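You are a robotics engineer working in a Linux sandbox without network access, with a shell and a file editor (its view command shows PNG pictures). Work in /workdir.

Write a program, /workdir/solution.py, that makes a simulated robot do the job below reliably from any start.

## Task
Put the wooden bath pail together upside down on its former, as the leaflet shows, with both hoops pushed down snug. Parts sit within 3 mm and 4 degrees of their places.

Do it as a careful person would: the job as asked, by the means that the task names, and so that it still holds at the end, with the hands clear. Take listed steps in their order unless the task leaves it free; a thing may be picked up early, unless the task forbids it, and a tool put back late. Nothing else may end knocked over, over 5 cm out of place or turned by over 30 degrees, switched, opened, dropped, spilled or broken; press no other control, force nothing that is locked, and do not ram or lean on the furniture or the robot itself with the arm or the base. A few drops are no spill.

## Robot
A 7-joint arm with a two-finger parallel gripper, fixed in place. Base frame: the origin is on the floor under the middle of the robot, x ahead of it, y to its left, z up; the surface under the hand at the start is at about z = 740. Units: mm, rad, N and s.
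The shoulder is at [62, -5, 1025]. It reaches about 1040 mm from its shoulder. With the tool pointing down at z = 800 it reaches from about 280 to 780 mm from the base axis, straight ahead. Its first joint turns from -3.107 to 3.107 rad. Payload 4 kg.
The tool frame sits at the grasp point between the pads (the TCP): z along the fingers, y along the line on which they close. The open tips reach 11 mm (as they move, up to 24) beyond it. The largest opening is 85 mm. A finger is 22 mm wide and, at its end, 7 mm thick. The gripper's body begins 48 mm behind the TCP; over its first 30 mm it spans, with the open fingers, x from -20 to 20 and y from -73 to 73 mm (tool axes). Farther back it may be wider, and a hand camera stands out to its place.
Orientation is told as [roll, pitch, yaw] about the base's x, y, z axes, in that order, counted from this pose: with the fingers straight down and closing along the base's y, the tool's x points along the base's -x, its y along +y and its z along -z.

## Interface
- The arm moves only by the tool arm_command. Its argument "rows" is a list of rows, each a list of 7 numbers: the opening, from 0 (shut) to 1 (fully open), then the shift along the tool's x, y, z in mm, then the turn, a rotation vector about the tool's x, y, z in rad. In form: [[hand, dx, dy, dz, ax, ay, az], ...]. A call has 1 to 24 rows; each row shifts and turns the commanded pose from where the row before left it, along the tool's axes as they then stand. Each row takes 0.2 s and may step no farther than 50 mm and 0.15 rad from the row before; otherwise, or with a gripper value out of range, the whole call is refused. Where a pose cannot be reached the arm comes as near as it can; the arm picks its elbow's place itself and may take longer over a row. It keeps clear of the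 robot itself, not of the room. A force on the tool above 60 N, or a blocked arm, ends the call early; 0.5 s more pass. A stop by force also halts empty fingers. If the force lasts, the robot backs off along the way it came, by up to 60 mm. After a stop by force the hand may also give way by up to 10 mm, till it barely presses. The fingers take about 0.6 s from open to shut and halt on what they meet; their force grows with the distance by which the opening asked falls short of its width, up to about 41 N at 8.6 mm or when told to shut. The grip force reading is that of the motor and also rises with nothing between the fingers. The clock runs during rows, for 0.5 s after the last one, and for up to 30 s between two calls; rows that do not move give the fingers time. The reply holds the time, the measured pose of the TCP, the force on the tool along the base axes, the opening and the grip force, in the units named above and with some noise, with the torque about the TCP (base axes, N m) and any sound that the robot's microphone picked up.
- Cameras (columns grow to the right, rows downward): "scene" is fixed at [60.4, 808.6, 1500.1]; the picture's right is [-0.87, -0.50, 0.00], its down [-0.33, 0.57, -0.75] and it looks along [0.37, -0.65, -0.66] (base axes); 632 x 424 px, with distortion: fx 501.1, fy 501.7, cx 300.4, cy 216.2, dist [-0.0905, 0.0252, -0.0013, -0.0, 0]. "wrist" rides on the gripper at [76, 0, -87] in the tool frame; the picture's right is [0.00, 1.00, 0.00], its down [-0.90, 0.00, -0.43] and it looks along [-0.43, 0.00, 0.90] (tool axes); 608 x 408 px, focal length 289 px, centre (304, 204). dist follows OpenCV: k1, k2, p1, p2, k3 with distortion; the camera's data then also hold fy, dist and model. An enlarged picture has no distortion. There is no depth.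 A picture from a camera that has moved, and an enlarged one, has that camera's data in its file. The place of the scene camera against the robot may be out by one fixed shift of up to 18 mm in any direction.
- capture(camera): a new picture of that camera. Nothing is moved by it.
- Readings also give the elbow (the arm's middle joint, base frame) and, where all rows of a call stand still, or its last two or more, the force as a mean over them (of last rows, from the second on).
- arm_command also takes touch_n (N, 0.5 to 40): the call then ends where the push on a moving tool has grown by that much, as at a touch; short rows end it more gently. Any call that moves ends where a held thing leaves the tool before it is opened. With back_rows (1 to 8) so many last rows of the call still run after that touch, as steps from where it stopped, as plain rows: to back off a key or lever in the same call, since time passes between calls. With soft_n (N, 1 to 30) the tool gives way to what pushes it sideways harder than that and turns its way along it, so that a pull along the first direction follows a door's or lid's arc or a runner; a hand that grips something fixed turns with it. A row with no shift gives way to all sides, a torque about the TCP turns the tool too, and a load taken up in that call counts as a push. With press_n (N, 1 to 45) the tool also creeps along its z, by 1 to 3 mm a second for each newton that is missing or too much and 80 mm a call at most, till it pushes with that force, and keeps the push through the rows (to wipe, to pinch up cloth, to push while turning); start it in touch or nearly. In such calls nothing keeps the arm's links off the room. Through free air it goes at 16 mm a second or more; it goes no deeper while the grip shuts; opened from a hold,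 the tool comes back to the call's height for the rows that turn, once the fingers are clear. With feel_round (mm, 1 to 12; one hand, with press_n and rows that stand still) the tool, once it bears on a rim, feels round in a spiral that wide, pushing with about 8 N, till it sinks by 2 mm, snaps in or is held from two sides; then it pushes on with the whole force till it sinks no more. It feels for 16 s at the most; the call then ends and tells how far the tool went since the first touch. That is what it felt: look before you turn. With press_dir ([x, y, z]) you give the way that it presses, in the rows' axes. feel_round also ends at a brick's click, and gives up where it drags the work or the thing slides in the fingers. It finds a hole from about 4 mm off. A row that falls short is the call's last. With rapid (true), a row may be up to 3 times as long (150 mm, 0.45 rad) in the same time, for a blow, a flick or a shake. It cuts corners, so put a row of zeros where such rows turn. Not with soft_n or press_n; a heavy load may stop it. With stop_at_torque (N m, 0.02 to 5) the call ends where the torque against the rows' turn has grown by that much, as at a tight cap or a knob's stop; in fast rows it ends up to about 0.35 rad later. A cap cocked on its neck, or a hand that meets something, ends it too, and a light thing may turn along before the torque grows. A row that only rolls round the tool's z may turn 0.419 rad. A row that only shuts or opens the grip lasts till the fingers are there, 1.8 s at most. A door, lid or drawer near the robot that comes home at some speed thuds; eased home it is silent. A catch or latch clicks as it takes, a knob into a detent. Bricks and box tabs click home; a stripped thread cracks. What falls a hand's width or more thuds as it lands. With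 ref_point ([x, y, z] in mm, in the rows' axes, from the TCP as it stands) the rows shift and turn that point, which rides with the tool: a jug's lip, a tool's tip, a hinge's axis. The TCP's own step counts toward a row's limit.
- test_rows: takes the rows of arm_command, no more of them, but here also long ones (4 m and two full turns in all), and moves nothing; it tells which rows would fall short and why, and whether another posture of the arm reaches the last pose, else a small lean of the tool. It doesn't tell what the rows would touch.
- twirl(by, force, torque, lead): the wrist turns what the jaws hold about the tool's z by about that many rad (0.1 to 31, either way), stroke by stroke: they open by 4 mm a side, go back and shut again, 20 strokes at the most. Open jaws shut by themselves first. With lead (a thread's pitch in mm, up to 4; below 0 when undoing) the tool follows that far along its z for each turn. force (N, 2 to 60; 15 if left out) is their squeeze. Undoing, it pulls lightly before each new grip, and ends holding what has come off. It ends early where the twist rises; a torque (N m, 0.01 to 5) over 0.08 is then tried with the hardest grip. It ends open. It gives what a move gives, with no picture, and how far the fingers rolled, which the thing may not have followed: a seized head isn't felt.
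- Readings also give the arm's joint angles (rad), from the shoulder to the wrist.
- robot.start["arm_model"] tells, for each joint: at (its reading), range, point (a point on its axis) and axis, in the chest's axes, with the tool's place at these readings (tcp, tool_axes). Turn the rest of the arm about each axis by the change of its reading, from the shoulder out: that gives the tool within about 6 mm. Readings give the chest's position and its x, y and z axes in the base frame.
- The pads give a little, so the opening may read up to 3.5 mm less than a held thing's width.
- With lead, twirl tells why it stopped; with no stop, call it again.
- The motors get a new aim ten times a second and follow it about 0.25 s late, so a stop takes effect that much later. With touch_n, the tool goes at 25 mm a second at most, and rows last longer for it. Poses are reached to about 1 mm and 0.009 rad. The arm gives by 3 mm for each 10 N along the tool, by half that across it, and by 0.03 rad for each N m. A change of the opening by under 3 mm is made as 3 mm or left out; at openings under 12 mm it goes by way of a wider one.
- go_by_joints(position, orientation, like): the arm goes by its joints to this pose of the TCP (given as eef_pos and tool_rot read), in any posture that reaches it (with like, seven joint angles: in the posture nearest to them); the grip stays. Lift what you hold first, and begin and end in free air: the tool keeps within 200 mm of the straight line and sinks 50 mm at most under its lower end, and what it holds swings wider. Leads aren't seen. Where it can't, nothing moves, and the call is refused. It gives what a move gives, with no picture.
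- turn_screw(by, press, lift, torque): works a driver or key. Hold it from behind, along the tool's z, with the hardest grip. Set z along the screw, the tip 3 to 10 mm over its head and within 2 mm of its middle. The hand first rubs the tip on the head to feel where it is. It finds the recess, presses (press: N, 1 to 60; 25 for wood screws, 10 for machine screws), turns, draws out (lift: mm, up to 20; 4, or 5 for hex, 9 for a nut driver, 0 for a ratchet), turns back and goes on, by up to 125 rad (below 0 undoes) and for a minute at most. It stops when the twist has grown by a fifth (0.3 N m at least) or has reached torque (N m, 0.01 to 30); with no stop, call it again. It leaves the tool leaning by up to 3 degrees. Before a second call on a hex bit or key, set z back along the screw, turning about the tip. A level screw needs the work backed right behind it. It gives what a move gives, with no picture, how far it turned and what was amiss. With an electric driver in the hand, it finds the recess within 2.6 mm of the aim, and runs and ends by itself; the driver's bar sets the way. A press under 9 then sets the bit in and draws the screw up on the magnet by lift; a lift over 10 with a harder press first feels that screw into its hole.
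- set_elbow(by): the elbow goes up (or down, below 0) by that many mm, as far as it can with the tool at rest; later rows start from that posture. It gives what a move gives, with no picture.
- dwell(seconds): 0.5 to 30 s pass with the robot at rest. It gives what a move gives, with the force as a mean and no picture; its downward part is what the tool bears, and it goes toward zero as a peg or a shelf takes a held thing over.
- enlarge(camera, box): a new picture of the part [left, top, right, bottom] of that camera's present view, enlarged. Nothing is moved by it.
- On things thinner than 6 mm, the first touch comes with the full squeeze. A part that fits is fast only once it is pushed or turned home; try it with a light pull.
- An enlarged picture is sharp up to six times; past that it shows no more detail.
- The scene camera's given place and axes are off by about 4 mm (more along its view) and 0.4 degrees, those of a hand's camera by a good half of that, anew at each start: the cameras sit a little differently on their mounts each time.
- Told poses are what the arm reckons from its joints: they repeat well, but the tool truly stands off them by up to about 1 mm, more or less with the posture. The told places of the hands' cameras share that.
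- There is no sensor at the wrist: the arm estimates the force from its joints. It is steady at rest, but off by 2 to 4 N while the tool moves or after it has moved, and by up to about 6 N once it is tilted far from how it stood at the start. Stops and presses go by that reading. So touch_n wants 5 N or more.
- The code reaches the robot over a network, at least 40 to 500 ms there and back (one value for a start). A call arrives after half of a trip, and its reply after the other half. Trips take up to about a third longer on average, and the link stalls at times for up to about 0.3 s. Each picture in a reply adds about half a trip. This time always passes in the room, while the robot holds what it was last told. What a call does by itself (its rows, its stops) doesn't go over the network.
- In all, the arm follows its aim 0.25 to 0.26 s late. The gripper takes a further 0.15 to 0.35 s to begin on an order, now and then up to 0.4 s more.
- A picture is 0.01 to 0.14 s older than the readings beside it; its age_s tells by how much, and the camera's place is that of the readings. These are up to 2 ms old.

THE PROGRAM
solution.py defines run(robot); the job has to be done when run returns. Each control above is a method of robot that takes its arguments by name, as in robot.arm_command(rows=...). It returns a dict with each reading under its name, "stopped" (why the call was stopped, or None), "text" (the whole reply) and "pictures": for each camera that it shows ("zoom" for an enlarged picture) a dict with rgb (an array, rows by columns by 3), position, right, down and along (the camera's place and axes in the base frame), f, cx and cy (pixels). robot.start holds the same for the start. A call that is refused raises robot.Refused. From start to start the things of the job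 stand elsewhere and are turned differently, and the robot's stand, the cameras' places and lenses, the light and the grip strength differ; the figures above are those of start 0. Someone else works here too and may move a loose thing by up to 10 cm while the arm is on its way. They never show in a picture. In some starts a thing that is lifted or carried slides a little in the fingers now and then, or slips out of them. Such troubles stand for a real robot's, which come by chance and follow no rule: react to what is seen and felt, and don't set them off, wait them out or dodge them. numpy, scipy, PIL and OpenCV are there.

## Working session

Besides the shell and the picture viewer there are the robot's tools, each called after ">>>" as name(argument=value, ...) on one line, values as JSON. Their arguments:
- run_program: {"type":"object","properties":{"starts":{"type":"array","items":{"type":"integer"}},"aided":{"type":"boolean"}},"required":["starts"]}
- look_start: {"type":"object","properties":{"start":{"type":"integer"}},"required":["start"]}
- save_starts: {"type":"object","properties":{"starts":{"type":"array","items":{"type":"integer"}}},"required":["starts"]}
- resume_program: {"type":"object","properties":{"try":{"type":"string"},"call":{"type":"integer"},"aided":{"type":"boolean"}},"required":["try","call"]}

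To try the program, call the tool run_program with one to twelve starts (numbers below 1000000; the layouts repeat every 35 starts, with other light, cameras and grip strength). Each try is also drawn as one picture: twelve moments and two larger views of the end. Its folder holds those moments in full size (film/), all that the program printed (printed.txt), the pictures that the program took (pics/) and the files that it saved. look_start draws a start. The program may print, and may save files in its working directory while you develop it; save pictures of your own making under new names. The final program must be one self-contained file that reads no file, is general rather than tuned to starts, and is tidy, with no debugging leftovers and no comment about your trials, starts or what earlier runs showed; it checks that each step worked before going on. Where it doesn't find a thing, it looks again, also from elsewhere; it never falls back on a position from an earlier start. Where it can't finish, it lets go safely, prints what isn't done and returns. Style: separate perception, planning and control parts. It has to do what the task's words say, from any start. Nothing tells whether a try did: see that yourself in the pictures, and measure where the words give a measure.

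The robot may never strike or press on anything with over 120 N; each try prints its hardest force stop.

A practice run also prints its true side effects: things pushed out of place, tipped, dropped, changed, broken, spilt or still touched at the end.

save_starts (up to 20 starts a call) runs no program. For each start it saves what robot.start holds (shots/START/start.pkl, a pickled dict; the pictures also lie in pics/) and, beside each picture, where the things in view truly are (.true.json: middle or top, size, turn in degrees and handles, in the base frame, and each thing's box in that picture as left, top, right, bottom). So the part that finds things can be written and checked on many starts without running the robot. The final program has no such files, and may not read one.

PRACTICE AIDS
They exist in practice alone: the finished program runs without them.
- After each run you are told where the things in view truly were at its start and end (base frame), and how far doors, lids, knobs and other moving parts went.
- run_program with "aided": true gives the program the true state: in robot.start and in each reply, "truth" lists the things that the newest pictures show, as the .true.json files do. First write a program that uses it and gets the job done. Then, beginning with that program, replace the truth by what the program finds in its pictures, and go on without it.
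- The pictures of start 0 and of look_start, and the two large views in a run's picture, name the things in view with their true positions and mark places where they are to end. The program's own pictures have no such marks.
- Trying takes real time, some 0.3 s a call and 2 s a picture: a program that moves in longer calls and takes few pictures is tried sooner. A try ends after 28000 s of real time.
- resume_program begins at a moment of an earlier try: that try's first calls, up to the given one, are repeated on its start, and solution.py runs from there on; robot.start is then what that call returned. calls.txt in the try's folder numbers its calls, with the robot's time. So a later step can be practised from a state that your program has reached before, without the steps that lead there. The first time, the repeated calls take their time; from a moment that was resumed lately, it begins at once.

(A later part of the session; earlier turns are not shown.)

```bash
cd /workdir && cat src/f_plan.py
```

```text
# =============================================================================================
# Planning: the grips and ways that there are for each part
# =============================================================================================

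CRUISE = TABLE_Z + 145          # nothing that travels hangs lower than this
WELL_INSIDE = 150.0             # a load is lifted high only so far in from the boards' front
BESIDE_FORMER = 135.0           # a stave nearer than this to the former's middle may be in the way


@dataclass(eq=False)
class Way:
    """Poses of the tool from free air to a goal, and the posture at the first of them."""
    poses: list
    cost: float = 0.0
    joints: np.ndarray = None

    goal = property(lambda self: self.poses[-1])


@dataclass(eq=False)
class Grip:
    """A way to a thing, the jaws' opening on it and when they hold, and the thing's pose in the tool then."""
    way: Way
    opening: float
    width: float
    held: Pose
    leeway: float = 2.0
    closing: tuple = (0,)       # the openings asked for, one after another
    sink: float = 0.0           # how far the fingertips are pressed on the board


def clearance(body, poses, things):
    """The least distance of a body's points, at any of the poses, from the things and the table."""
    points = np.vstack([pose.apply(body) for pose in poses])
    middle, reach = (points.min(0) + points.max(0)) / 2, np.linalg.norm(np.ptp(points, axis=0)) / 2
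    near = [thing for thing in things if thing.distance(middle[None], reach + 25)[0] < reach + 25]
    return min([points[:, 2].min() - TABLE_Z] + [thing.distance(points).min() for thing in near])


def between(poses, step=12.0):
    """The poses, with more of them in the gaps."""
    return [poses[0]] + [a.towards(b, share) for a, b in zip(poses, poses[1:])
                         for share in np.linspace(0, 1, int(a.gap(b)[0] / step) + 2)[1:]]


def viewpoints(camera, target, distance, leans):
    """Poses of the empty hand from which the camera looks at the target, at these leans off the vertical."""
    eye = Pose.from_axes(0 * Z, camera.told.y, camera.sight).R
    sides = heading(deg(np.arange(0, 360, 30)))
    sights = [np.sin(lean) * side - np.cos(lean) * Z for lean in leans for side in (sides if lean else sides[:1])]
    tools = [camera.aimed(Pose.from_axes(target, down, sight).R @ eye.T, target, distance)
             for sight in sights for down in sides]
    return [tool for tool in tools if tool.z[2] < -0.8 and tool.p[2] > CRUISE]


def lifting_ways(world, tool, held):
    """Ways, to be gone backwards, that take the load in from the table's edge while it is still low."""
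    inward = max(world.front() + WELL_INSIDE - tool.apply(held.p)[0], 0)
    return [Way([tool.shifted(lift * Z + inward * (X + aside * Y)), tool.shifted(lift * Z)], lift / 5 + abs(aside))
            for lift, aside in product((14, 25, 39, 55, 80, 110), (0, -0.4, 0.4, -0.8))]


# The bottom is taken by its rim where that overhangs, and slid to the former's middle afterwards.

def bottom_grips(world, bottom):
    """Grips from the side; it is best if the fingers point to the former, as the hand need not turn then."""
    middle, grips = bottom.pose.apply(5 * Z), []
    for way_in, side in product(heading(deg(np.arange(0, 360, 10))), (1, -1)):
        level = Pose.from_axes(middle - 77 * way_in, side * Z, way_in)
        tool = level.turned(np.cross(Z, way_in) * deg(9), bottom.pose.p + PEDESTAL_RADIUS * way_in)
        before = tool.shifted(-40 * way_in)
        way = Way([before.shifted(95 * Z), before, tool], angle_between(way_in, -world.off_centre(bottom)) / 2)
        grips.append(Grip(way, 52, 10, level.inv() @ bottom.pose, 5, (38, 24, 14, 0)))
    return grips


def bottom_ways(world, held):
    """Ways to lay the held bottom on the former, short of its middle by what the lower finger needs."""
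    hand, ways = held.inv(), []
    short = max(100 - np.linalg.norm(hand.p[:2]), 0)
    for angle in deg(np.arange(0, 360, 10)):
        turn = Pose(R=rot(Z * (angle - bearing(hand.p))))
        tool = Pose(world.on_former(short, angle, FORMER_TOP + 0.5).p) @ turn @ hand
        ways.append(Way([tool.shifted(55 * Z), tool.shifted(12 * Z), tool]))
    return ways


def centring_ways(world, bottom):
    """Ways on which the two fingertips, 40 mm apart, push the bottom to the former's middle."""
    stop = np.sqrt(BOTTOM_RADIUS ** 2 - 20 ** 2) + PAD_HALF_WIDTH - 0.1
    ways = []
    for aside, side in product(deg([0, -12, 12, -25, 25, -50, 50]), (1, -1)):
        place = world.on_former(stop, bearing(world.off_centre(bottom)) + aside, FORMER_TOP + 2 + tip_reach(40))
        tool = Pose.from_axes(place.p, side * place.y, -Z)
        before = tool.shifted(place.x * (world.radius(bottom) + 9))
        ways.append(Way([before.shifted(50 * Z), before, tool], 10 * abs(aside)))
    return ways


# A stave goes on the former held by its faces at the narrow end. One that lies is first
# taken by its edges and stood against a rail of the rack.

def face_grips(stave):
    """Grips on the narrow end. A leaning stave may be taken with more upright fingers, which right it as they shut."""
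    grips = []
    slanted = [(0, 12, 10), (18, -3, 7), (18, 8, 7), (35, 10, 4.5), (55, 17, 4.5), (70, 15.5, 8)]
    holds = [(0, 0, 10), (0, 0, 6.5), *slanted, *((-swing, -across, depth) for swing, across, depth in slanted)]
    for (swing, across, depth), side in product(holds, (1, -1)):
        bend = rot(Z * across / 77)
        tip = bend @ [76.25 + SLOPE * depth, 0, 50 - depth] - STAVE_RADIUS * X
        down = bend @ rot(OUT_OF_STAVE * deg(-swing)) @ -ALONG_STAVE
        hold = Pose.from_axes(tip - down * tip_reach(10), side * bend @ OUT_OF_STAVE, down)
        tool = stave.pose @ hold
        slant = np.clip(np.arcsin(tool.y[2]), -0.25, 0.25)
        righting = tool.turned(unit(np.cross(Z, tool.y)) * slant, stave.pose.apply(tip))
        cost = abs(swing) / 12 + abs(across) / 6 + (10 - depth) / 2
        for (tool, more), opening in product([(tool, 0)] + [(righting, 3)] * bool(abs(slant) > deg(8)), (30, 20)):
            way = Way([tool.shifted(-62 * tool.z), tool.shifted(-22 * tool.z), tool], cost + more + 0.15 * (30 - opening))
            grips.append(Grip(way, opening, 9.3, hold.inv()))
    return grips


def edge_grips(stave, floor, leans, spots=(6, 18, -6, 30, -18, 40, -30, -40)):
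    """Grips across the stave at these spots along it, as deep as the floor allows, leaning towards its narrow end."""
    stave = stave.at(stave.pose.shifted(-Z * min(clearance(STAVE.skin, [stave.pose], floor), 0)))
    shares = np.linspace(0, 1, 101)
    ridges = [stave.pose.apply(STAVE_WALL.place(np.column_stack([np.ones(101), np.full(101, side), shares])))
              for side in (0, 1)]
    up, along = stave.pose.R @ OUT_OF_STAVE, stave.pose.R @ ALONG_STAVE
    level = unit(np.cross(along, Z))
    rolls = (0,) if abs(stave.pose.y[2]) < 0.04 else (0, 0.5, 1)
    depths, grips = np.arange(-6, 10.1, 0.2), []
    for lean, spot, roll in product(leans, spots, rolls):
        across = unit((1 - roll) * stave.pose.y + roll * level * np.sign(level @ stave.pose.y))
        ends = [ridge[50 + spot] for ridge in ridges]
        width = abs((ends[1] - ends[0]) @ across)
        down = -np.cos(deg(lean)) * np.sign(up[2]) * up - np.sin(deg(lean)) * along
        tool = Pose.from_axes(np.mean(ends, 0), across, down - across * (down @ across))
        tips = tool.apply(list(product((-11, 0, 11), np.outer((-1, 1), width / 2 + np.array([0, 6, 12])).ravel(), [0])))
        sunk = tips + depths[:, None, None] * tool.z
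        gaps = np.min([sunk[..., 2] - TABLE_Z] + [board.distance(sunk) for board in floor], (0, 2))
        tool = tool.shifted(tool.z * (depths[np.argmax(np.r_[gaps[1:], 0] < 0.2)] - tip_reach(width)))
        bite = min(np.minimum(tip_reach(width) - z, PAD_HALF_WIDTH - np.abs(x)).max()
                   for x, _, z in (tool.local(ridge).T for ridge in ridges))
        cost = abs(lean - leans[0]) / 20 + abs(spot - 4) / 14 + 0.3 * roll + max(5 - bite, 0)
        for tool, (play, more) in product((tool, tool.turned(np.pi * tool.z)), ((11, 0), (6, 1))):
            if bite > 1.8 and tool.z[2] < -0.5:
                way = Way([tool.shifted(-70 * tool.z), tool.shifted(-25 * tool.z), tool], cost + more)
                grips.append(Grip(way, round(width + play), width, tool.inv() @ stave.pose, 0.9, (width - 4.5,), 0.8))
    return grips


def seating_way(world, held, tuck):
    """Down outside the next place, in between the neighbours, and into the groove with the foot tucked in a little."""
    place = world.next_place()
    place = place.turned(place.y * tuck / 100, place.apply(50 * Z))
    poses = [place.shifted(out * place.x + up * Z) @ held.inv() for out, up in ((9, 128), (9, 30), (8, 9), (0.5, 8), (0.6, 0))]
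    lift = max(1.2 - clearance(hand_points(15), poses[-1:], world.all(BOTTOM)), 0.8)
    return Way(poses[:-1] + [poses[-1].shifted(lift * Z)], lift)


def standing_ways(rack, held):
    """Ways that stand the held stave on the rack with its hollow side against a tall rail."""
    ways = []
    for rail, side, x in product(TALL_RAILS, (1, -1), np.arange(-126, 127, 21)):
        place = rack.pose @ Pose((x, rail + side * 9.7, 50.8), rot(Z * side * np.pi / 2))
        place = place.turned(place.y * deg(2), place.apply(-20 * Z))
        steps = [(5, 90), (5, 40), (3, 15), (0, 14), (0, 0)]
        ways.append(Way([place.shifted(out * place.x + up * Z) @ held.inv() for out, up in steps],
                        abs(x) / 100 - rail / 60))
    return ways


def lowering_way(tool, cost=0.0):
    return Way([tool.shifted(70 * Z), tool.shifted(20 * Z), tool], cost)


def burden(stave, world):
    """How much it would disturb loose staves and hoops to lift this stave."""
    others = [thing for thing in world.loose() + world.all(*HOOP_SEATS) if thing is not stave]
    lifted = [stave.pose.shifted(Z * lift) for lift in (5, 12, 25, 50)]
    covered = [other for other in others if clearance(STAVE.skin, lifted, [other]) < -1]
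    leaning = [other for other in others if other.shape is STAVE and overlap(stave, other) > -0.99
               and deg(6) < angle_between(other.pose.z, Z) and other.pose.z[2] < stave.pose.z[2] and stave.pose.z[2] > 0.5]
    return 30 * len(covered) + 15 * len(leaning)


def pressing_tools(stave, others):
    """Poses of the nearly shut fingers on the stave's upper face, edge or end that have room, each with its lean."""
    spots = (6.2, 0, 0), (-1, 25, 0), (-2.5, 0, 50), (-2, 0, 0), (-1, -25, 0), (6, 0, -50)
    up = stave.pose.R[2] * [1.7, 1, 1.3]
    spot = stave.pose.apply(spots[np.argmax(np.r_[up, -up])])
    for lean, way, side in product((0, 12, 24, 36), heading(deg(np.arange(0, 360, 30))), (1, -1)):
        tool = Pose.from_axes(spot, side * np.cross(Z, way), np.tan(deg(lean)) * way - Z)
        tool = tool.shifted(tool.x * np.sign(tool.x @ way) * PAD_HALF_WIDTH * (lean > 0) - tool.z * tip_reach(12))
        if (lean or side > 0) and clearance(hand_points(12), [tool], others) > 2:
            yield tool, lean


def dragging_ways(world, stave, kin, tried):
    """Ways down on the stave and along, that drag it to where there is more room and the arm reaches it.
    Those like the slides that were tried from here cost more."""
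    others, boards = world.obstacles(stave), world.all(RACK, TRAY)
    loose = [thing for thing in others if thing.shape is not TRAY]
    sides = stave.pose.apply(list(product([0], (-34, 34), (-10, 20)))) * [1, 1, 0] + (TABLE_Z + 24) * Z
    front, stuck, weight, slides = world.front(), max(depth_in(stave, others), 0), burden(stave, world), []
    for slide in [length * way for length in (35, 60, 90) for way in heading(deg(np.arange(0, 360, 15)))]:
        end = stave.at(stave.pose.shifted(slide))
        if clearance(STAVE.core, between([stave.pose, end.pose]), others) > 0.5 - stuck:
            room = min(thing.distance(sides + slide, 14).min() for thing in loose)
            off_board = min(board.distance(end.pose.p[None] * [1, 1, 0] + TABLE_Z * Z, 90)[0] for board in boards)
            too_far = np.linalg.norm((end.pose.p - kin.shoulder)[:2]) - 0.92 * (kin.upper_arm + kin.forearm)
            hemmed = np.maximum([too_far / 12, (170 - world.radius(end)) / 6, (front + 50 - end.pose.p[0]) / 3], 0).sum()
            repeats = sum(np.exp(-2 * angle_between(slide, other) ** 2) for other in tried)
            slides.append((weight + np.linalg.norm(slide) / 60 - room / 4 + off_board / 15 + hemmed + 8 * repeats, slide))
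    return [Way([tool.shifted(-60 * tool.z), tool.shifted(8 * Z), tool, tool.shifted(slide)], cost + lean / 24)
            for tool, lean in pressing_tools(stave, others) for cost, slide in sorted(slides, key=lambda s: s[0])[:12]]


# A hoop is taken by its wall, let go round the staves' ends and pushed down with a corner of the shut fingers.

def hoop_grips(hoop):
    wall, grips = hoop.shape.solids[0], []
    for angle, slant, swing, side in product(deg(np.arange(0, 360, 15)), (5, 0, -5), (0, 10, -10, 20, -20), (1, -1)):
        out = heading(angle)
        tip = out * (wall.outer[0] + wall.inner[0]) / 2 + Z * (2.5 + 11 * abs(np.sin(deg(swing))))
        down = rot(out * deg(swing)) @ (out * SLOPE - Z)
        hold = Pose.from_axes(tip - down * tip_reach(3), side * out, down)
        tool = hoop.pose @ hold.turned(np.cross(Z, out) * deg(5 - slant), tip + 5 * Z)
        for opening, cost in ((22, 0), (14, 1.5)):
            way = Way([tool.shifted(-85 * tool.z), tool.shifted(-26 * tool.z), tool],
                      cost + (5 - slant) / 4 + abs(swing) / 8)
            grips.append(Grip(way, opening, 3.5, hold.inv(), 1.2))
    return grips


def hoop_ways(world, held):
    """Ways that bring the held hoop level round the staves' ends, with the fingertips just above them."""
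    tips = held.local([(x, y, tip_reach(14)) for x in (-11, 11) for y in (-14, 14)])
    tools = [world.on_former(0, angle, 100 + 1.3 - tips[:, 2].min()) @ held.inv() for angle in deg(np.arange(0, 360, 10))]
    return [Way([tool.shifted(45 * Z), tool.shifted(12 * Z), tool]) for tool in tools]


def pushing_ways(world, hoop, angle, height):
    """Ways along the staves that push the hoop's upper edge down to this height, at about this bearing."""
    ways = []
    for aside, lean, side in product(deg(np.arange(-90, 91, 15)), (13, 18), (1, -1)):
        corner = world.on_former(PAIL_RADIUS + 1.2 - SLOPE * height, angle + aside, height)
        out, up = corner.x, corner.R @ ALONG_STAVE
        rise = max(hoop.pose.apply(hoop.shape.bounds[1][2] * Z + PAIL_RADIUS * hoop.pose.R.T @ out)[2] - corner.p[2], 0)
        tool = Pose.from_axes(corner.p, side * corner.y, -Z - out * np.tan(deg(lean)))
        tool = tool.shifted(tool.x * np.sign(tool.x @ out) * PAD_HALF_WIDTH - tool.z * tip_reach(0))
        steps = [(130 - height, 8), (rise + 14, 5), (rise + 5, 0), (0, 0)]
        ways.append(Way([tool.shifted(along * up + off * out) for along, off in steps], 4 * abs(aside) + (lean - 13) / 5))
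    return ways


# =============================================================================================
# Planning: choosing among them
# =============================================================================================

class Planner:
    """Chooses ways that the arm can follow from its posture() and that keep clear of the things."""

    def __init__(self, kin, world, posture):
        self.kin, self.world, self.posture = kin, world, posture
        self.mishaps = []       # the goals of ways that went wrong; their like is tried last
        self.drags = []         # where staves have been dragged from, each with the slide that was tried

    def mishaps_at(self, point, within):
        return [pose for pose in self.mishaps if np.linalg.norm(pose.p - point) < within]

    def reachable(self, ways):
        """Those of the ways that the arm can follow, also from well above, the cheapest first."""
        if not ways:
            return []
        kin = self.kin
        for way in ways:
            way.poses[0] = kin.drawn_in(way.poses[0])
        track, good = kin.follow([[kin.raised(way.poses[0], -70 * Z[None], CRUISE + 110), *way.poses] for way in ways])
        for way, postures in zip(ways, track):
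            way.joints = postures[1]
            strain = np.maximum(np.abs(postures[:, 4]).max() - 1.3, 0) + 3 * np.maximum(0.5 - postures[:, 3].min(), 0)
            repeats = sum(way.goal.gap(pose)[1] < deg(7) for pose in self.mishaps_at(way.goal.p, 20))
            way.cost += 0.1 * turning_time(self.posture(), way.joints) + strain + 2 * repeats
        return sorted([way for way, ok in zip(ways, good) if ok], key=lambda way: way.cost)

    def first_free(self, ways, body, things, leeway):
        """The best of the ways along which the body keeps clear of the things, or None."""
        return next((way for way in self.reachable(ways) if clearance(body, [way.goal], things) > leeway
                     and clearance(body, between(way.poses), things) > leeway), None)

    def free_grips(self, grips, things):
        """Yields the grips that the arm reaches and the hand has room for, the best first."""
        by_way = {grip.way: grip for grip in grips}
        for way in self.reachable(list(by_way)):
            grip = by_way[way]
            hand = hand_points(grip.opening)
            if clearance(hand, [way.goal], things) > grip.leeway:
                if clearance(hand, between([self.kin.raised(way.poses[0], hand, CRUISE), *way.poses]), things) > grip.leeway:
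                    yield grip

    def looks(self, tools, camera, body, count, steep):
        """Ways to some of the tool poses, whose sights are well spread and about steep off the vertical."""
        if not tools:
            return []
        track, good = self.kin.follow([[tool] for tool in tools])
        sights, upright = np.array([tool.R @ camera.sight for tool in tools]), np.array([-tool.z[2] for tool in tools])
        joints, chosen, spread = self.posture(), [], np.full(len(tools), 1.5 * steep)
        while len(chosen) < count and good.any():
            merit = (12 * spread - 8 * np.maximum(angle_between(sights, -Z) - steep, 0) + 4 * upright
                     - 0.6 * turning_time(joints, track[:, 0]))
            best = np.argmax(np.where(good, merit, -np.inf))
            good[best] = False
            if clearance(body, [tools[best]], self.world.obstacles()) > 12 and not self.mishaps_at(tools[best].p, 20):
                joints, spread = track[best, 0], np.minimum(spread, angle_between(sights, sights[best]))
                chosen.append(Way([tools[best]], joints=joints))
        return chosen

    def seating(self, held, opening, others):
        """The way that puts the held stave at its place, or None. After a mishap the foot is tucked in otherwise."""
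        world = self.world
        way = seating_way(world, held, (1.2, 2.4, 0)[len(self.mishaps_at(world.next_place().apply(60 * Z), 25)) % 3])
        seated = world.seated().values()
        strays = [thing for thing in others if thing.shape not in (FORMER, BOTTOM) and thing not in seated]
        if opening > MAX_OPENING / 2 or way.cost > 6 or clearance(held.apply(STAVE.skin), between(way.poses), strays) < 0:
            return None
        return self.first_free([way], hand_points(15), others, 0.5)

    def standing(self, held, opening, others):
        """The way that stands the held stave in the rack, or None."""
        ways = self.reachable(standing_ways(self.world.one(RACK), held))
        return next((way for way in ways if self.has_room(way, held, opening, others, 5)), None)

    def laying(self, held, opening, others):
        """The way that lays the held stave on a board, turned so that it can be stood up from there, or None."""
        lying = resting(STAVE, rot(Y * deg(95 if held.x[2] > 0 else -85)), TABLE_Z + BOARD + 0.3)
        hold, hand = held.inv(), hand_points(round(opening - 10))
        lying = lying.shifted(Z * max(TABLE_Z + BOARD + 0.5 - (lying @ hold).apply(hand)[:, 2].min(), 0))
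        if lying.p[2] > TABLE_Z + 30:
            return None
        again = edge_grips(Thing(STAVE, lying.shifted(-BOARD * Z)), [], (24,), (6,))[0].way
        loose = [thing for thing in others if thing.shape not in (RACK, TRAY)]
        spots = [board.pose.apply((x, y, 10)) for board in self.world.all(RACK, TRAY)
                 for x in np.arange(-90, 91, 30) for y in np.arange(-105, 106, 30)]
        ways = self.reachable([lowering_way(Pose(spot * [1, 1, 0], rot(Z * yaw)) @ lying @ hold,
                                            np.linalg.norm(spot - self.world.one(RACK).pose.p) / 100)
                               for spot in spots if min(thing.distance(spot[None], 60)[0] for thing in loose) > 42
                               for yaw in deg(np.arange(0, 360, 30))])
        before = {Way([way.goal @ held @ lying.inv() @ pose.shifted(BOARD * Z) for pose in again.poses], way.cost): way
                  for way in ways}
        return next((before[later] for later in self.reachable(list(before))
                     if self.has_room(before[later], held, opening, others, 0.4)
                     and clearance(hand_points(MAX_OPENING), [later.goal.shifted(4 * Z)], others) > 3), None)

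    def has_room(self, way, held, opening, others, leeway):
        """Whether the stave can be set down on this way, and the opened hand can back off."""
        hand, stave, raised = hand_points(opening), held.apply(STAVE.skin), self.kin.raised
        back = way.goal.shifted(-45 * way.goal.z)
        boards = self.world.all(RACK, TRAY)
        return (clearance(stave, [way.goal], boards) > -0.5
                and clearance(stave, between([way.goal, way.poses[0], raised(way.poses[0], stave, CRUISE)]),
                              [thing for thing in others if thing not in boards]) > 5
                and clearance(hand, [way.goal], others) > leeway
                and clearance(hand, between([way.poses[0], way.goal, back, raised(back, hand, CRUISE)], 25), others) > leeway)

    def setting_down(self, held, opening, may_seat):
        """The way that brings the held stave nearest to its place, or None."""
        plans = [self.seating] * may_seat + [self.standing, self.laying]
        return next(filter(None, (plan(held, opening, self.world.obstacles()) for plan in plans)), None)

    def rank(self, stave):
        """Lower for a stave that is better moved first: one beside the former, or one that is free and near."""
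        world, radius = self.world, self.world.radius(stave)
        return (burden(stave, world) + len(self.mishaps_at(stave.pose.p, 75)) + radius / 300 - stave.pose.z[2]
                - 12 * (radius < BESIDE_FORMER))

    def next_stave(self):
        """Which stave to move next, and the grip for it or else the way to drag it; or None."""
        world = self.world
        floor = world.all(RACK, TRAY, BOTTOM)
        means = [(0, face_grips, self.seating),
                 (8, lambda stave: edge_grips(stave, floor, (24, 36, 17, 50, 66, 0)), self.standing),
                 (10, face_grips, self.standing),
                 (12, lambda stave: edge_grips(stave, floor, (0, -10, -20, 24, -32, -45)), self.laying)]
        ranks = {stave: self.rank(stave) for stave in world.loose()}
        astray = [stave for stave in ranks if stave.pose.z[2] < 0.95 or world.radius(stave) < BESIDE_FORMER]
        options = [*product(ranks, means[:1]), *product(astray, means[1:])]
        for stave, (_, grips, plan) in sorted(options, key=lambda option: ranks[option[0]] + option[1][0]):
            others = world.obstacles(stave)
            for grip in islice(self.free_grips(grips(stave), others), 24):
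                if plan(grip.held, grip.opening, others):
                    return stave, grip
        return self.dragging([stave for stave in astray if abs(stave.pose.z[2]) < 0.8]) or self.dragging(astray or ranks)

    def dragging(self, staves):
        """Which of the staves to drag, and the way for that; or None."""
        drags = {}
        for stave in staves:
            tried = [slide for place, slide in self.drags if np.linalg.norm(place - stave.pose.p) < 15]
            drags.update(dict.fromkeys(dragging_ways(self.world, stave, self.kin, tried), stave))
        return next(((drags[way], way) for way in self.reachable(list(drags))
                     if clearance(hand_points(12), between(way.poses), self.world.obstacles(drags[way])) > 2), None)
```

```bash
cd /workdir && cat src/g_arm.py
```

```text
# =============================================================================================
# Control
# =============================================================================================

ROW_TIME, ROWS_PER_CALL = 0.2, 24
FAST, CARRY, STEADY, SLOW = 240.0, 180.0, 110.0, 35.0     # mm/s


class Arm:
    """Moves the tool by poses in the base frame and keeps track of the commanded pose."""

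    def __init__(self, robot):
        self.robot = robot
        self.reading = robot.start
        self.kin = Kinematics(robot.start)
        self.aim = self.pose
        self.opening = float(min(self.width, MAX_OPENING))

    @property
    def pose(self):
        turn = Rotation.from_euler("xyz", self.reading["tool_rot"]).as_matrix()
        return Pose(self.reading["eef_pos"], turn @ TOOL_DOWN)

    width = property(lambda self: self.reading["grip_width"])
    force = property(lambda self: np.array(self.reading["contact_force"]))
    joints = property(lambda self: np.array(self.reading["joint angles"]))

    def send(self, poses, **options):
        """Runs one row to each pose. Returns why the motion stopped early, or None."""
        for first in range(0, len(poses), ROWS_PER_CALL):
            rows, aim = [], self.aim
            for pose in poses[first:first + ROWS_PER_CALL]:
                step = aim.inv() @ pose
                rows.append([self.opening / MAX_OPENING, *map(float, step.p), *map(float, rotvec(step.R))])
                aim = pose
            try:
                self.reading = self.robot.arm_command(rows=rows, **options)
            except self.robot.Refused as refusal:
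                return f"refused: {refusal}"
            stopped = self.reading["stopped"]
            distance, angle = aim.gap(self.pose)
            if not stopped and (distance > 12 or angle > 0.08):
                stopped = "fell short"
            self.aim = self.pose if stopped else aim
            if stopped:
                return stopped
        return None

    def move(self, *legs, **options):
        """Runs legs one after another; each is a speed followed by the poses to go through."""
        rows, start = [], self.aim
        for speed, *targets in legs:
            poses = [start, *targets]
            gaps = np.array([a.gap(b) for a, b in zip(poses, targets)])
            lengths = np.max(gaps / [ROW_TIME * speed, min(0.14, speed / 800)], 1) + 1e-6
            marks = np.r_[0, np.cumsum(lengths)]
            for mark in np.linspace(0, marks[-1], int(np.ceil(marks[-1])) + 1)[1:]:
                k = min(np.searchsorted(marks, mark), len(targets)) - 1
                rows.append(poses[k].towards(poses[k + 1], (mark - marks[k]) / lengths[k]))
            start = poses[-1]
        return self.send(rows, **options)

    def settle(self):
        """At rest in free air: draws the aim towards the measured pose, as the rows' small errors add up."""
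        self.aim = self.aim.towards(self.pose, 0.6)

    def grip(self, opening, wait=4):
        """Sets the jaws' opening and gives them time."""
        self.opening = float(np.clip(opening, 0, MAX_OPENING))
        if self.send([self.aim] * wait):
            self.send([self.aim] * wait)

    def raise_elbow(self):
        """Brings the elbow back on top when it has wandered to one side."""
        if abs(self.joints[2]) > 0.7:
            with suppress(self.robot.Refused):
                self.reading = self.robot.set_elbow(by=150)
                self.aim = self.pose

    def untwist(self):
        """Goes by the joints to the usual posture, if the shoulder is turned away from the tool."""
        for reach in (370, 450, 320):
            if abs(wrap(self.joints[0] - bearing(self.aim.p))) > 1.3:
                target = Pose(reach * unit(self.aim.p * [1, 1, 0]) + (TABLE_Z + 380) * Z, TOOL_DOWN)
                self.go_by_joints(target, self.kin.follow([[target]])[0][0, 0])

    def go_by_joints(self, target, joints):
        orientation = Rotation.from_matrix(target.R @ TOOL_DOWN.T).as_euler("xyz")
        try:
            self.reading = self.robot.go_by_joints(
                position=target.p.tolist(), orientation=orientation.tolist(), like=joints.tolist())
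        except self.robot.Refused:
            return "refused"
        self.aim = self.pose if self.reading["stopped"] else target
        return self.reading["stopped"]


class Setback(Exception):
    """A step did not go as it should."""


@dataclass
class Load:
    """A held thing: its pose in the tool's frame, the grip that took it and from where, and what the jaws read."""
    thing: Thing
    grip: Grip
    origin: Pose
    width: float
    setbacks: int = 0


class Hand:
    """Travels clear of things, takes hold and lets go, and takes pictures with the wrist camera."""

    def __init__(self, robot, world):
        self.robot, self.world, self.arm = robot, world, Arm(robot)
        self.planner = Planner(self.arm.kin, world, lambda: self.arm.joints)
        self.camera = Camera(robot.start["pictures"]["wrist"], self.arm.pose)
        self.load = None
        self.goal = self.arm.pose       # of the way that was last taken

    @property
    def body(self):
        """Points all over the hand and its load, in the tool's frame."""
        if self.load is None:
            return hand_points(round(self.arm.opening))
        thing = self.load.thing
        return np.vstack([hand_points(round(self.load.width)), thing.pose.apply(thing.shape.skin)])

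    @property
    def held(self):
        """The load where it is now."""
        return self.load.thing.at(self.arm.pose @ self.load.thing.pose)

    def raised(self, tool):
        return self.arm.kin.raised(tool, self.body, CRUISE)

    def check(self, stopped):
        """Raises a setback if the load is gone or the motion stopped early."""
        load = self.load
        if load and (self.arm.width < max(load.width - 2.5, 0.4 * load.width) or "left the tool" in (stopped or "")):
            self.load = None
            raise Setback(f"the {load.thing.shape.name} slipped out of the fingers")
        if stopped:
            raise Setback(stopped)

    def move(self, *legs, **options):
        self.check(self.arm.move(*legs, **options))

    def ease_to(self, goal, touch=13):
        """Goes slowly to the goal or to a touch. The force reading can jump as the arm sets off, so only
        a second stop counts."""
        for _ in range(2):
            stopped = self.arm.move((SLOW, goal), (SLOW, goal), touch_n=touch)
            self.check(stopped if stopped and "force" not in stopped else None)
            if not stopped or self.arm.pose.gap(goal)[0] < 1:
                break

    def travel(self, way):
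        """Goes up, over and down to the way's first pose, and comes to rest there."""
        arm, body, first = self.arm, self.body, way.poses[0]
        self.goal = way.goal
        if arm.aim.apply(body)[:, 2].min() > CRUISE - 10:
            arm.raise_elbow()
        up, over = self.raised(arm.aim), self.raised(first)
        ends, _ = arm.kin.solve(np.array([up.p, over.p]), np.array([up.R, over.R]), np.array([arm.joints, way.joints]))
        for floor in CRUISE + np.array([0, 60, 130]):
            swing = arm.kin.swing(up, over, *ends, body[::6], floor)
            if clearance(body[::6], swing[2:-2:2], self.world.bounds()) > 0:
                break
        speed = CARRY if self.load else FAST
        stopped = arm.move((speed, up), (speed, *swing[1:]), (speed, over), (speed, first), (speed, first))
        if stopped == "fell short" and arm.pose.apply(body)[:, 2].min() > CRUISE - 10:
            stopped = (arm.move((speed, arm.aim.shifted(60 * Z))) or arm.go_by_joints(over.shifted(60 * Z), ends[1])
                       or arm.move((speed, first), (speed, first)))
        self.check(stopped)
        arm.settle()

    def descend(self, way, early=3.5):
        """Goes on from the way's first pose to its goal, feeling its way after the second. It may land so much early."""
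        self.move((STEADY, way.poses[1]), (STEADY, way.poses[1]))
        self.arm.settle()
        for pose in way.poses[2:]:
            self.ease_to(pose)
            off = self.arm.pose.p - pose.p
            if np.hypot(*off[:2]) > 3 or abs(off[2]) > early:
                raise Setback("something is in the way")

    def picture(self, points):
        """A view from where the hand is, enlarged to the points."""
        box = self.camera.box_around(points, self.arm.pose)
        if box[2] - box[0] < 0.9 * self.camera.size[0]:
            picture = self.robot.enlarge(camera="wrist", box=box)["pictures"]["zoom"]
        else:
            picture = self.robot.capture(camera="wrist")["pictures"]["wrist"]
        return View(picture, self.camera, self.arm.width)

    def look(self, target, radius, distance, count, steep=deg(28), leans=(0, 0.5, 1, 1.45)):
        """Views of the surroundings of the target from several sides. A load is not tilted for them."""
        target, views = np.array(target, float), []
        ring = np.vstack([target + radius * heading(deg(np.arange(0, 360, 30))) + up * Z for up in (-35, 35)])
        if not self.load:
            self.arm.opening = MAX_OPENING
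        for away in distance + np.array([0, 45, 90, 180]):
            if self.load:
                tools = [self.raised(self.camera.aimed(rot(Z * yaw) @ self.arm.aim.R, target, away))
                         for yaw in deg(np.arange(-40, 41, 20))]
            else:
                tools = viewpoints(self.camera, target, away, steep * np.array(leans))
            for way in self.planner.looks(tools, self.camera, self.body, count - len(views), steep):
                self.travel(way)
                views.append(self.picture(ring))
                views[-1].load = [self.held] if self.load else []
            if len(views) == count:
                break
        if not views:
            raise Setback("there is no place to look from")
        return views

    def take(self, thing, grip, shift):
        """Goes in from the way's first pose, corrected by shift, and grips and lifts the thing."""
        first, before, goal = [shift @ pose for pose in grip.way.poses]
        self.descend(Way([first, before, goal.shifted(-grip.sink * Z)]))
        held = grip.held.shifted(-goal.local(self.arm.pose.p) * [1, 0, 1])
        for opening in grip.closing:
            self.arm.grip(opening)
        if not max(grip.width - 3.5, 1.2) < self.arm.width < grip.width + 2.5:
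            self.release(grip.opening, before)
            raise Setback(f"the jaws missed the {thing.shape.name}")
        self.world.forget(thing)
        self.load = Load(thing.at(held), grip, shift @ thing.pose, self.arm.width)
        self.lift(goal)

    def lift(self, tool):
        """Lifts the load off from this pose, takes it in from the table's edge if there is room, and rises."""
        clear = tool.shifted(14 * Z)
        way = self.planner.first_free(lifting_ways(self.world, tool, self.load.thing.pose), self.body, self.world.obstacles(), 6)
        inside, low = way.poses if way else (clear, clear)
        self.move((SLOW, clear), (STEADY, low), (STEADY, low), (STEADY, inside), (STEADY, self.raised(inside)))

    def release(self, opening, *back):
        """Opens the jaws, backs off through the poses and rises."""
        self.load = None
        self.arm.grip(opening)
        self.move((2 * SLOW, *back), (STEADY, self.raised(back[-1])))

    def put_back(self):
        """Lowers the load to where it was taken, as far as it goes, and lets go of it."""
        load = self.load
        goal = load.origin.shifted(Z) @ load.thing.pose.inv()
        way = lowering_way(goal)
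        way.joints = load.grip.way.joints
        self.travel(way)
        self.ease_to(goal)
        self.world.put(self.held)
        first, before = [self.arm.aim @ load.grip.way.goal.inv() @ pose for pose in load.grip.way.poses[:2]]
        self.release(load.grip.opening, before, first)
```

```bash
cd /workdir && cat src/h_job.py
```

```text
# =============================================================================================
# The job: keeping track of the things
# =============================================================================================

TABLE_MIDDLE, TABLE_HALF = np.array([580.0, 80.0]), np.array([280.0, 560.0])    # where things are sought


def need(plan, what):
    if plan is None:
        raise Setback(f"there is no way to {what}")
    return plan


class Watch:
    """Takes pictures, and keeps the world up to date with what they show."""

    def __init__(self, hand, world):
        self.hand, self.world = hand, world
        self.overviews = 0
        self.searches = 0       # for staves, one after another
        self.unfound = 0        # how many staves the last search left missing
        self.fresh = []         # the staves that have just been seen from close by
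        self.doubts = []        # places where staves may no longer be as believed
        self.surprised = False  # whether something was not where it was believed to be, since the boards were checked

    missing = property(lambda self: STAVES - len(self.world.all(STAVE)))

    def doubt(self, place):
        self.doubts = [other for other in self.doubts if np.hypot(*(other - place)[:2]) > 60] + [place]

    def overview(self):
        """Views of the whole table, from other places each time."""
        aside = 70 * heading(2.4 * self.overviews) * (self.overviews > 0)
        self.overviews += 1
        spots = sorted([(560, 320, 750), (560, -170, 750)], key=lambda spot: abs(spot[1] - self.hand.arm.pose.p[1]))
        return [view for spot in spots for view in self.hand.look(spot + aside, 330, 480, 2, deg(16))]

    def survey(self):
        """Finds the former, the boards, the bottom and the hoops anywhere on the table."""
        world, views = self.world, self.overview()
        former = find_former(views, TABLE_MIDDLE, TABLE_HALF)
        if former.support > 0.2:
            close = self.hand.look(former.pose.apply(60 * Z), 112, 290, 5)
            former = fit(former, close + views, ON_TOP_ROUND, (9, *FAR, 0.7), calibrate=True)
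        found = [former]
        for shape in (RACK, TRAY):
            found.append(find_board(shape, views, TABLE_MIDDLE, TABLE_HALF, found))
        for thing, sure in zip(found, (SURE_FORMER, SURE_BOARD, SURE_BOARD)):
            if thing.support < sure:
                self.hand.camera.error = Pose()
                raise Setback(f"the {thing.shape.name} is not found")
        world.things = found
        self.seek_rounds(views)

    def seek_rounds(self, views):
        """Finds those of the bottom and the hoops that are not on the former, from views of the whole table."""
        world = self.world
        placed = [thing.shape for thing in world.things if world.radius(thing) < 60]
        shapes = [shape for shape in (BOTTOM, *HOOP_SEATS) if shape not in placed]
        for shape, thing in [(shape, self.seek_round(shape, views, TABLE_MIDDLE, TABLE_HALF)) for shape in shapes]:
            if thing is None or thing.support < SURE_ROUND:
                self.locate(shape)

    def check_boards(self):
        """Notes it if the former or a board has been moved; what was on a board is then sought anew."""
        self.surprised = False
        world, views = self.world, self.overview()
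        self.check_former(views)
        boards = world.all(RACK, TRAY)
        for board in boards:
            others = [thing for thing in world.all(FORMER, RACK, TRAY) if thing is not board]
            world.put(find_board_again(board, views, others, far=True))
        if any(world.one(board.shape).pose.gap(board.pose)[0] > 4 for board in boards):
            world.forget(*world.loose())
            self.seek_rounds(views)

    def check_former(self, views):
        """Notes where the former stands, and seeks it if the views do not show it where it was."""
        world, former = self.world, self.world.one(FORMER)
        whole = len(world.seated()) == STAVES
        guess = Thing(PAIL if whole else FORMER, former.pose)
        others = world.but(former, *(world.all(STAVE) if whole else ()))
        seen = fit(guess, views, (1.5, 1.5, *ON_TOP_ROUND[2:]), FAR[2:], others)
        if seen.support < SURE_FORMER or seen.pose.gap(former.pose)[0] > 3:
            views = self.hand.look(former.pose.apply(40 * Z), 210, 380, 3)
            seen = best_of([fit(guess, views, ON_TOP_ROUND, FAR, others), find_former(views, former.pose.p[:2], 130)])
            if seen.support < SURE_FORMER:
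                raise Setback("the former is not found")
        shift = world.off_centre(seen)
        world.shift_former(shift)
        if np.linalg.norm(shift) > 3 and world.in_groove() and not world.hooped():
            self.doubt(seen.pose.p)
            raise Setback("the former has been moved with staves on it")

    def seek_round(self, shape, views, middle, half):
        """Notes the bottom or a hoop if the views show it."""
        world = self.world
        world.forget(world.one(shape))
        thing = find_round(shape, views, middle, half, world.things)
        return world.put(thing) if thing.support > 0.3 else None

    def inspect(self, shape):
        """The bottom or a hoop, seen from close by where it was believed to be or near there; or None."""
        world = self.world
        for _ in range(2):
            thing = world.one(shape)
            if thing:
                views = self.hand.look(thing.pose.p + 10 * Z, 115, 290, 3)
                seen = fit_round(thing, views, world.but(thing))
                if seen.support > SURE_ROUND:
                    return world.put(seen)
                self.surprised = True
                self.seek_round(shape, views, thing.pose.p[:2], 110)
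        world.forget(world.one(shape))
        return None

    def areas(self):
        """Yields views of the whole table, then of its parts from closer by, each with that part's middle and half size."""
        yield self.overview(), TABLE_MIDDLE, TABLE_HALF
        for thing in self.world.all(FORMER, RACK, TRAY):
            yield self.hand.look(thing.pose.p, 230, 400, 3, deg(24)), thing.pose.p[:2], 200

    def locate(self, shape):
        """The bottom or a hoop, seen from close by; it is sought farther off if it is not where it was."""
        areas = self.areas()
        while not (thing := self.inspect(shape)):
            self.seek_round(shape, *need(next(areas, None), f"find the {shape.name}"))
        return thing

    def gauge(self, *shapes):
        """Measures from the side how these hoops sit on the pail."""
        world = self.world
        views = self.hand.look(world.on_former(0, 0, 50).p, 100, 270, 3, deg(50), (0.85, 1))
        self.check_former(views)
        for shape in shapes:
            hoop = find_on_pail(shape, views, world.one(FORMER))
            if hoop.support < SURE_ROUND:
                self.locate(shape)
                raise Setback(f"the {shape.name} is not round the staves")
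            world.put(hoop)
        return views

    def review(self, middle, radius, count=3, guesses=()):
        """Checks the staves about a place against new views, and looks for those that are missing."""
        world = self.world
        views = self.hand.look((*middle[:2], 775), radius + 50, 230 + radius, count, deg(24))

        def near(thing, more=0):
            return np.linalg.norm((thing.pose.p - middle)[:2]) < radius + more

        rack = world.one(RACK)
        if near(rack, 160):
            world.put(find_board_again(rack, views, world.but(rack)))
        for stave in filter(near, world.all(STAVE)):
            world.forget(stave)
            seen = find_again(stave, views, world.things)
            if seen:
                world.put(seen)
            else:
                self.surprised = True
        if self.missing and near(world.one(FORMER), STAVE_RADIUS):
            guesses = [*guesses, *filter(near, guess_on_former(views, world))]
        if self.missing:
            world.things += find_staves(views, middle[:2], radius, self.missing, world.obstacles(), guesses)
        world.align()
        self.fresh = list(filter(near, world.all(STAVE))) if radius < 100 else []

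    def search_staves(self):
        """Looks for missing staves: on the rack, then all over the table, then at its parts from closer by."""
        world, rack = self.world, self.world.one(RACK)
        self.searches += 1
        if self.missing > 2:
            self.review(rack.pose.apply((-20, -50, 0)), 200, 4, [Thing(STAVE, rack.pose @ place) for place in RACK_PLACES])
        if self.missing:
            views = self.overview()
            for guess in find_staves(views, TABLE_MIDDLE, TABLE_HALF, self.missing, world.obstacles(), (), LIKELY_STAVE):
                if self.missing:
                    self.review(guess.pose.p, 65, 3, [guess])
        spots = [TABLE_MIDDLE + TABLE_HALF * [x, y] for x in (-0.5, 0.3) for y in (-0.4, 0, 0.4, 0.8)]
        for spot in [world.one(FORMER).pose.p[:2], *sorted(spots, key=lambda spot: np.linalg.norm(spot - rack.pose.p[:2]))]:
            if self.missing:
                self.review(np.r_[spot, TABLE_Z], 150, 4)
        self.unfound = self.missing

    def confirm(self, thing):
        """From the hand's place over the thing: by how much it lies off where it was believed to be."""
        view = self.hand.picture(thing.pose.apply(thing.shape.skin))
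        slack = (2, 2, 0.3, 0.02, 0.02, 0.04) if thing.shape is STAVE else (1, 1, 0.2, 0.003, 0.003, 1e-5)
        seen = fit(thing, [view], slack, FAR[2:], self.world.but(thing))
        distance, turn = seen.pose.gap(thing.pose)
        if seen.support < 0.35 or distance > 3.5 or turn > deg(5):
            raise Setback(f"the {thing.shape.name} is not where it was")
        return seen.pose @ thing.pose.inv()

    def check_load(self, over_former):
        """Sees how the held thing sits in the fingers, and where the former is if the hand is over that."""
        hand, held = self.hand, self.hand.held
        view = hand.picture(held.pose.apply(held.shape.skin))
        seen = find_in_hand(held, view, self.world.things)
        if seen.support < SURE_HELD[held.shape]:
            raise Setback(f"the {held.shape.name} is not seen in the fingers")
        hand.load.thing = seen.at(view.tool.inv() @ seen.pose)
        if over_former:
            view = hand.picture(self.world.one(FORMER).pose.apply(FORMER.skin))
            view.load = [seen]
            self.check_former([view])

    def check_seat(self, stave):
        """From the hand's place over a stave that was just put in the groove, and from a step to the side:
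        whether it stands at its place."""
        world, hand = self.world, self.hand
        views = [hand.picture(stave.pose.apply(STAVE.skin))]
        aside = hand.arm.aim.shifted(75 * stave.pose.x)
        if not hand.planner.reachable([Way([aside, aside])]):
            aside = hand.arm.aim.shifted(-60 * stave.pose.x)
        hand.move((FAST, aside), (FAST, aside))
        views.append(hand.picture(stave.pose.apply(STAVE.skin)))
        others = world.but(stave)
        stave = world.put(judged(fit(stave, views, (3, 3, 3, 0.06, 0.06, 0.06), FAR[2:], others), views, others), stave)
        return stave.support > 0.6 and stave in world.seated().values()


# =============================================================================================
# The job: its steps and their order
# =============================================================================================

MOST_STEPS, MOST_SETBACKS, MOST_SEARCHES = 160, 30, 3


class Job:
    """Does the next step that is still open, as long as there is one."""

    def __init__(self, robot):
        self.world = World()
        self.hand = Hand(robot, self.world)
        self.arm, self.planner, self.watch = self.hand.arm, self.hand.planner, Watch(self.hand, self.world)
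        self.ring_seen = False      # whether all the staves have been looked over on the former
        self.pushes = dict.fromkeys(HOOP_SEATS, 0)

    def pick(self, thing, grip):
        self.arm.opening = grip.opening
        self.hand.travel(grip.way)
        self.hand.take(thing, grip, self.watch.confirm(thing))

    def carry(self, plan, early=3.5):
        """Brings the load along the way that plan() gives, after a look at it from the way's first pose."""
        hand = self.hand
        for _ in range(3):
            way = plan()
            hand.travel(way)
            self.watch.check_load(self.world.radius(hand.held) < 100)
            way = plan()
            if way.poses[0].gap(self.arm.aim)[0] < 25:
                break
        hand.travel(way)
        hand.descend(way, early)
        return way

    def take_round(self, shape):
        world, thing = self.world, self.watch.locate(shape)
        if self.watch.surprised or (self.on_top(thing) if shape is BOTTOM else world.round_staves(thing)):
            return
        if shape is BOTTOM:
            world.put(Thing(PEDESTAL, Pose(thing.pose.p)))
        grips = bottom_grips(world, thing) if shape is BOTTOM else hoop_grips(thing)
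        self.pick(thing, need(next(self.planner.free_grips(grips, world.obstacles(thing)), None), f"take the {shape.name}"))

    # The bottom

    def on_top(self, bottom):
        return abs(self.world.height(bottom) - FORMER_TOP) < 4 and self.world.radius(bottom) < 70

    def lay_bottom(self):
        world, hand = self.world, self.hand
        way = self.carry(lambda: need(self.planner.first_free(bottom_ways(world, hand.load.thing.pose), hand_points(22),
                                                              world.obstacles(), 0.3), "lay the bottom down"))
        world.put(hand.held)
        hand.release(22, self.arm.aim.shifted(-35 * way.goal.z))
        self.watch.locate(BOTTOM)

    def centre_bottom(self):
        world, hand = self.world, self.hand
        bottom = world.one(BOTTOM)
        way = need(self.planner.first_free(centring_ways(world, bottom), hand_points(40), world.obstacles(bottom), 1.0),
                   "centre the bottom")
        self.arm.opening = 40
        hand.travel(way)
        self.watch.confirm(bottom)
        hand.descend(way)
        back = way.goal.towards(way.poses[1], 0.6)
        hand.move((SLOW, back), (STEADY, hand.raised(back)))
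        world.put(bottom.at(bottom.pose.shifted(-world.off_centre(bottom))))
        self.watch.locate(BOTTOM)

    # The staves

    def move_stave(self):
        """Picks up the handiest stave, or drags one that cannot be gripped where it lies."""
        choice = self.planner.next_stave()
        if choice is None:
            self.world.forget(*self.world.loose())
        stave, plan = need(choice, "take a stave")
        if stave.pose.z[2] < 0.995 and stave not in self.watch.fresh:
            self.watch.review(stave.pose.p, 65)
            return
        self.watch.fresh, self.watch.searches, self.ring_seen = [], 0, False
        if isinstance(plan, Grip):
            self.pick(stave, plan)
        else:
            self.drag(stave, plan)

    def drag(self, stave, way):
        arm, hand = self.arm, self.hand
        _, near, touch, end = way.poses
        self.planner.drags.append((stave.pose.p, end.p - touch.p))
        arm.opening = 12
        hand.travel(way)
        self.watch.confirm(stave)
        hand.move((STEADY, near))
        hand.ease_to(touch.shifted(-1.5 * Z))
        arm.move((SLOW, arm.aim.shifted(end.p - touch.p)), press_n=8, press_dir=(-Z @ touch.R).tolist())
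        arm.aim = arm.pose
        hand.move((STEADY, hand.raised(arm.aim)))
        self.world.put(stave.at(stave.pose.shifted(end.p - touch.p)), stave)
        self.watch.review(end.p, 85)

    def set_stave_down(self):
        world, hand, load = self.world, self.hand, self.hand.load
        way = self.carry(lambda: need(self.planner.setting_down(load.thing.pose, load.grip.opening, not self.watch.doubts),
                                      "set the stave down"), 8)
        placed = hand.held
        if world.radius(placed) > 90:
            world.put(placed)
            hand.release(load.grip.opening, way.goal.shifted(-45 * way.goal.z))
            self.watch.review(placed.pose.p, 50)
            return
        if self.arm.pose.p[2] > way.goal.p[2] + 2.2:
            self.watch.check_load(False)
            placed = hand.held
            if world.height(placed) > 52:
                raise Setback("the stave has not gone down into the groove")
        placed = world.put(placed.at(placed.pose.shifted(Z * (50 - world.height(placed)))))
        hand.release(15, way.goal.shifted(-24 * way.goal.z))
        self.arm.opening = 45
        hand.move((STEADY, way.goal.shifted(75 * Z)), (STEADY, way.goal.shifted(75 * Z)))
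        if not self.watch.check_seat(placed):
            self.planner.mishaps.append(way.goal)
            self.watch.review(placed.pose.p, 65)

    def search_staves(self):
        self.watch.search_staves()
        if self.watch.missing and not self.world.loose():
            raise Setback("a stave is not found")

    def look_ring_over(self):
        self.watch.review(self.world.one(FORMER).pose.p, 100, 4)
        self.ring_seen = True

    # The hoops

    def lay_hoop(self):
        world, hand, load = self.world, self.hand, self.hand.load
        shape = load.thing.shape
        self.carry(lambda: need(self.planner.first_free(hoop_ways(world, load.thing.pose), hand_points(14),
                                                        world.obstacles(*world.all(STAVE)), 0.3), f"lay the {shape.name} on"))
        world.put(Thing(shape, world.on_former(0, 0, HOOP_SEATS[shape])))
        hand.release(14, self.arm.aim.shifted(20 * Z))
        self.pushes[shape] = 0

    def push_hoop(self, shape):
        """Pushes the hoop down at three places, the highest first; harder each time that it is needed."""
        world, hand = self.world, self.hand
        if not self.pushes[shape]:
            self.watch.gauge(shape)
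        hoop = world.one(shape)
        self.pushes[shape] += 1
        top = min(world.height(hoop), HOOP_SEATS[shape]) + shape.bounds[1][2] - self.pushes[shape]
        others = world.obstacles(hoop, *world.all(STAVE))
        self.arm.opening = 0
        for angle in bearing(hoop.pose.z) + deg([180, 60, 300]):
            way = need(self.planner.first_free(pushing_ways(world, hoop, angle, top), hand_points(0), others, 0.3),
                       f"push the {shape.name} down")
            hand.travel(way)
            hand.descend(Way(way.poses[:-1]))
            hand.ease_to(way.goal, min(8 + 6 * self.pushes[shape], 30))
            hand.move((2 * SLOW, way.poses[1]), (STEADY, way.poses[0]))
        self.watch.gauge(*(shape for shape, pushes in self.pushes.items() if pushes))
        if not self.snug(shape):
            raise Setback(f"the {shape.name} is not down yet")

    def snug(self, shape):
        hoop = self.world.one(shape)
        return (self.pushes[shape] and self.world.height(hoop) < HOOP_SEATS[shape] + 1.5
                and angle_between(hoop.pose.z, Z) < deg(2))

    # Deciding

    def next_step(self):
        """What is still to do, and the action that goes towards it if there is one; None once the pail is done."""
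        world, watch, load = self.world, self.watch, self.hand.load
        if not world.things:
            return "finding the parts", watch.survey
        if load and load.setbacks > 2:
            return f"the {load.thing.shape.name}", self.put_back
        if load:
            shape = load.thing.shape
            return f"the {shape.name}", {BOTTOM: self.lay_bottom, STAVE: self.set_stave_down}.get(shape, self.lay_hoop)
        if watch.surprised:
            return "finding the parts", watch.check_boards
        if watch.doubts:
            return "the staves", lambda: watch.review(watch.doubts.pop(), 130)
        watch.unfound = min(watch.unfound, watch.missing)
        if watch.missing > watch.unfound or watch.missing and not world.loose():
            return "the staves", self.search_staves if watch.searches < MOST_SEARCHES else None
        bottom = world.one(BOTTOM)
        if bottom is None or not self.on_top(bottom):
            return "the bottom", lambda: self.take_round(BOTTOM)
        if world.radius(bottom) > 1.2 and not world.seated():
            return "the bottom", self.centre_bottom
        if world.loose():
            return "the staves", self.move_stave
        if not self.ring_seen:
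            return "the staves", self.look_ring_over
        for shape in HOOP_SEATS:
            hoop = world.one(shape)
            if hoop is None or not world.round_staves(hoop):
                return f"the {shape.name}", lambda: self.take_round(shape)
            if not self.snug(shape):
                return f"the {shape.name}", lambda: self.push_hoop(shape)
        return None

    def put_back(self):
        self.watch.doubt(self.hand.load.origin.p)
        self.hand.put_back()

    def recover(self):
        """Backs off to free air after a setback, and notes that things may have moved about there."""
        arm, hand = self.arm, self.hand
        self.planner.mishaps.append(hand.goal)
        if hand.load:
            hand.load.setbacks += 1
        if self.world.things and not self.ring_seen and (not hand.load or hand.load.thing.shape is STAVE):
            self.watch.doubt(arm.aim.p)
        self.watch.surprised = bool(self.world.things)
        self.ring_seen = self.ring_seen and (self.world.hooped() or bool(hand.load))
        back = arm.aim if hand.load else arm.aim.shifted(-20 * arm.aim.z)
        arm.move((2 * SLOW, back), (STEADY, hand.raised(back)))
        arm.untwist()

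    def run(self):
        setbacks = 0
        self.arm.untwist()
        for _ in range(MOST_STEPS):
            step = self.next_step()
            if step is None or step[1] is None or setbacks == MOST_SETBACKS:
                break
            try:
                step[1]()
            except Setback as setback:
                print(f"Setback with {step[0]}: {setback}")
                setbacks += 1
                self.recover()
        if self.hand.load:
            with suppress(Setback):
                self.hand.put_back()
        self.arm.move((STEADY, self.hand.raised(self.arm.aim).shifted(40 * Z)))
        print("The pail is together." if step is None else f"Not done: {step[0]} and what comes after.")


def run(robot):
    Job(robot).run()
```

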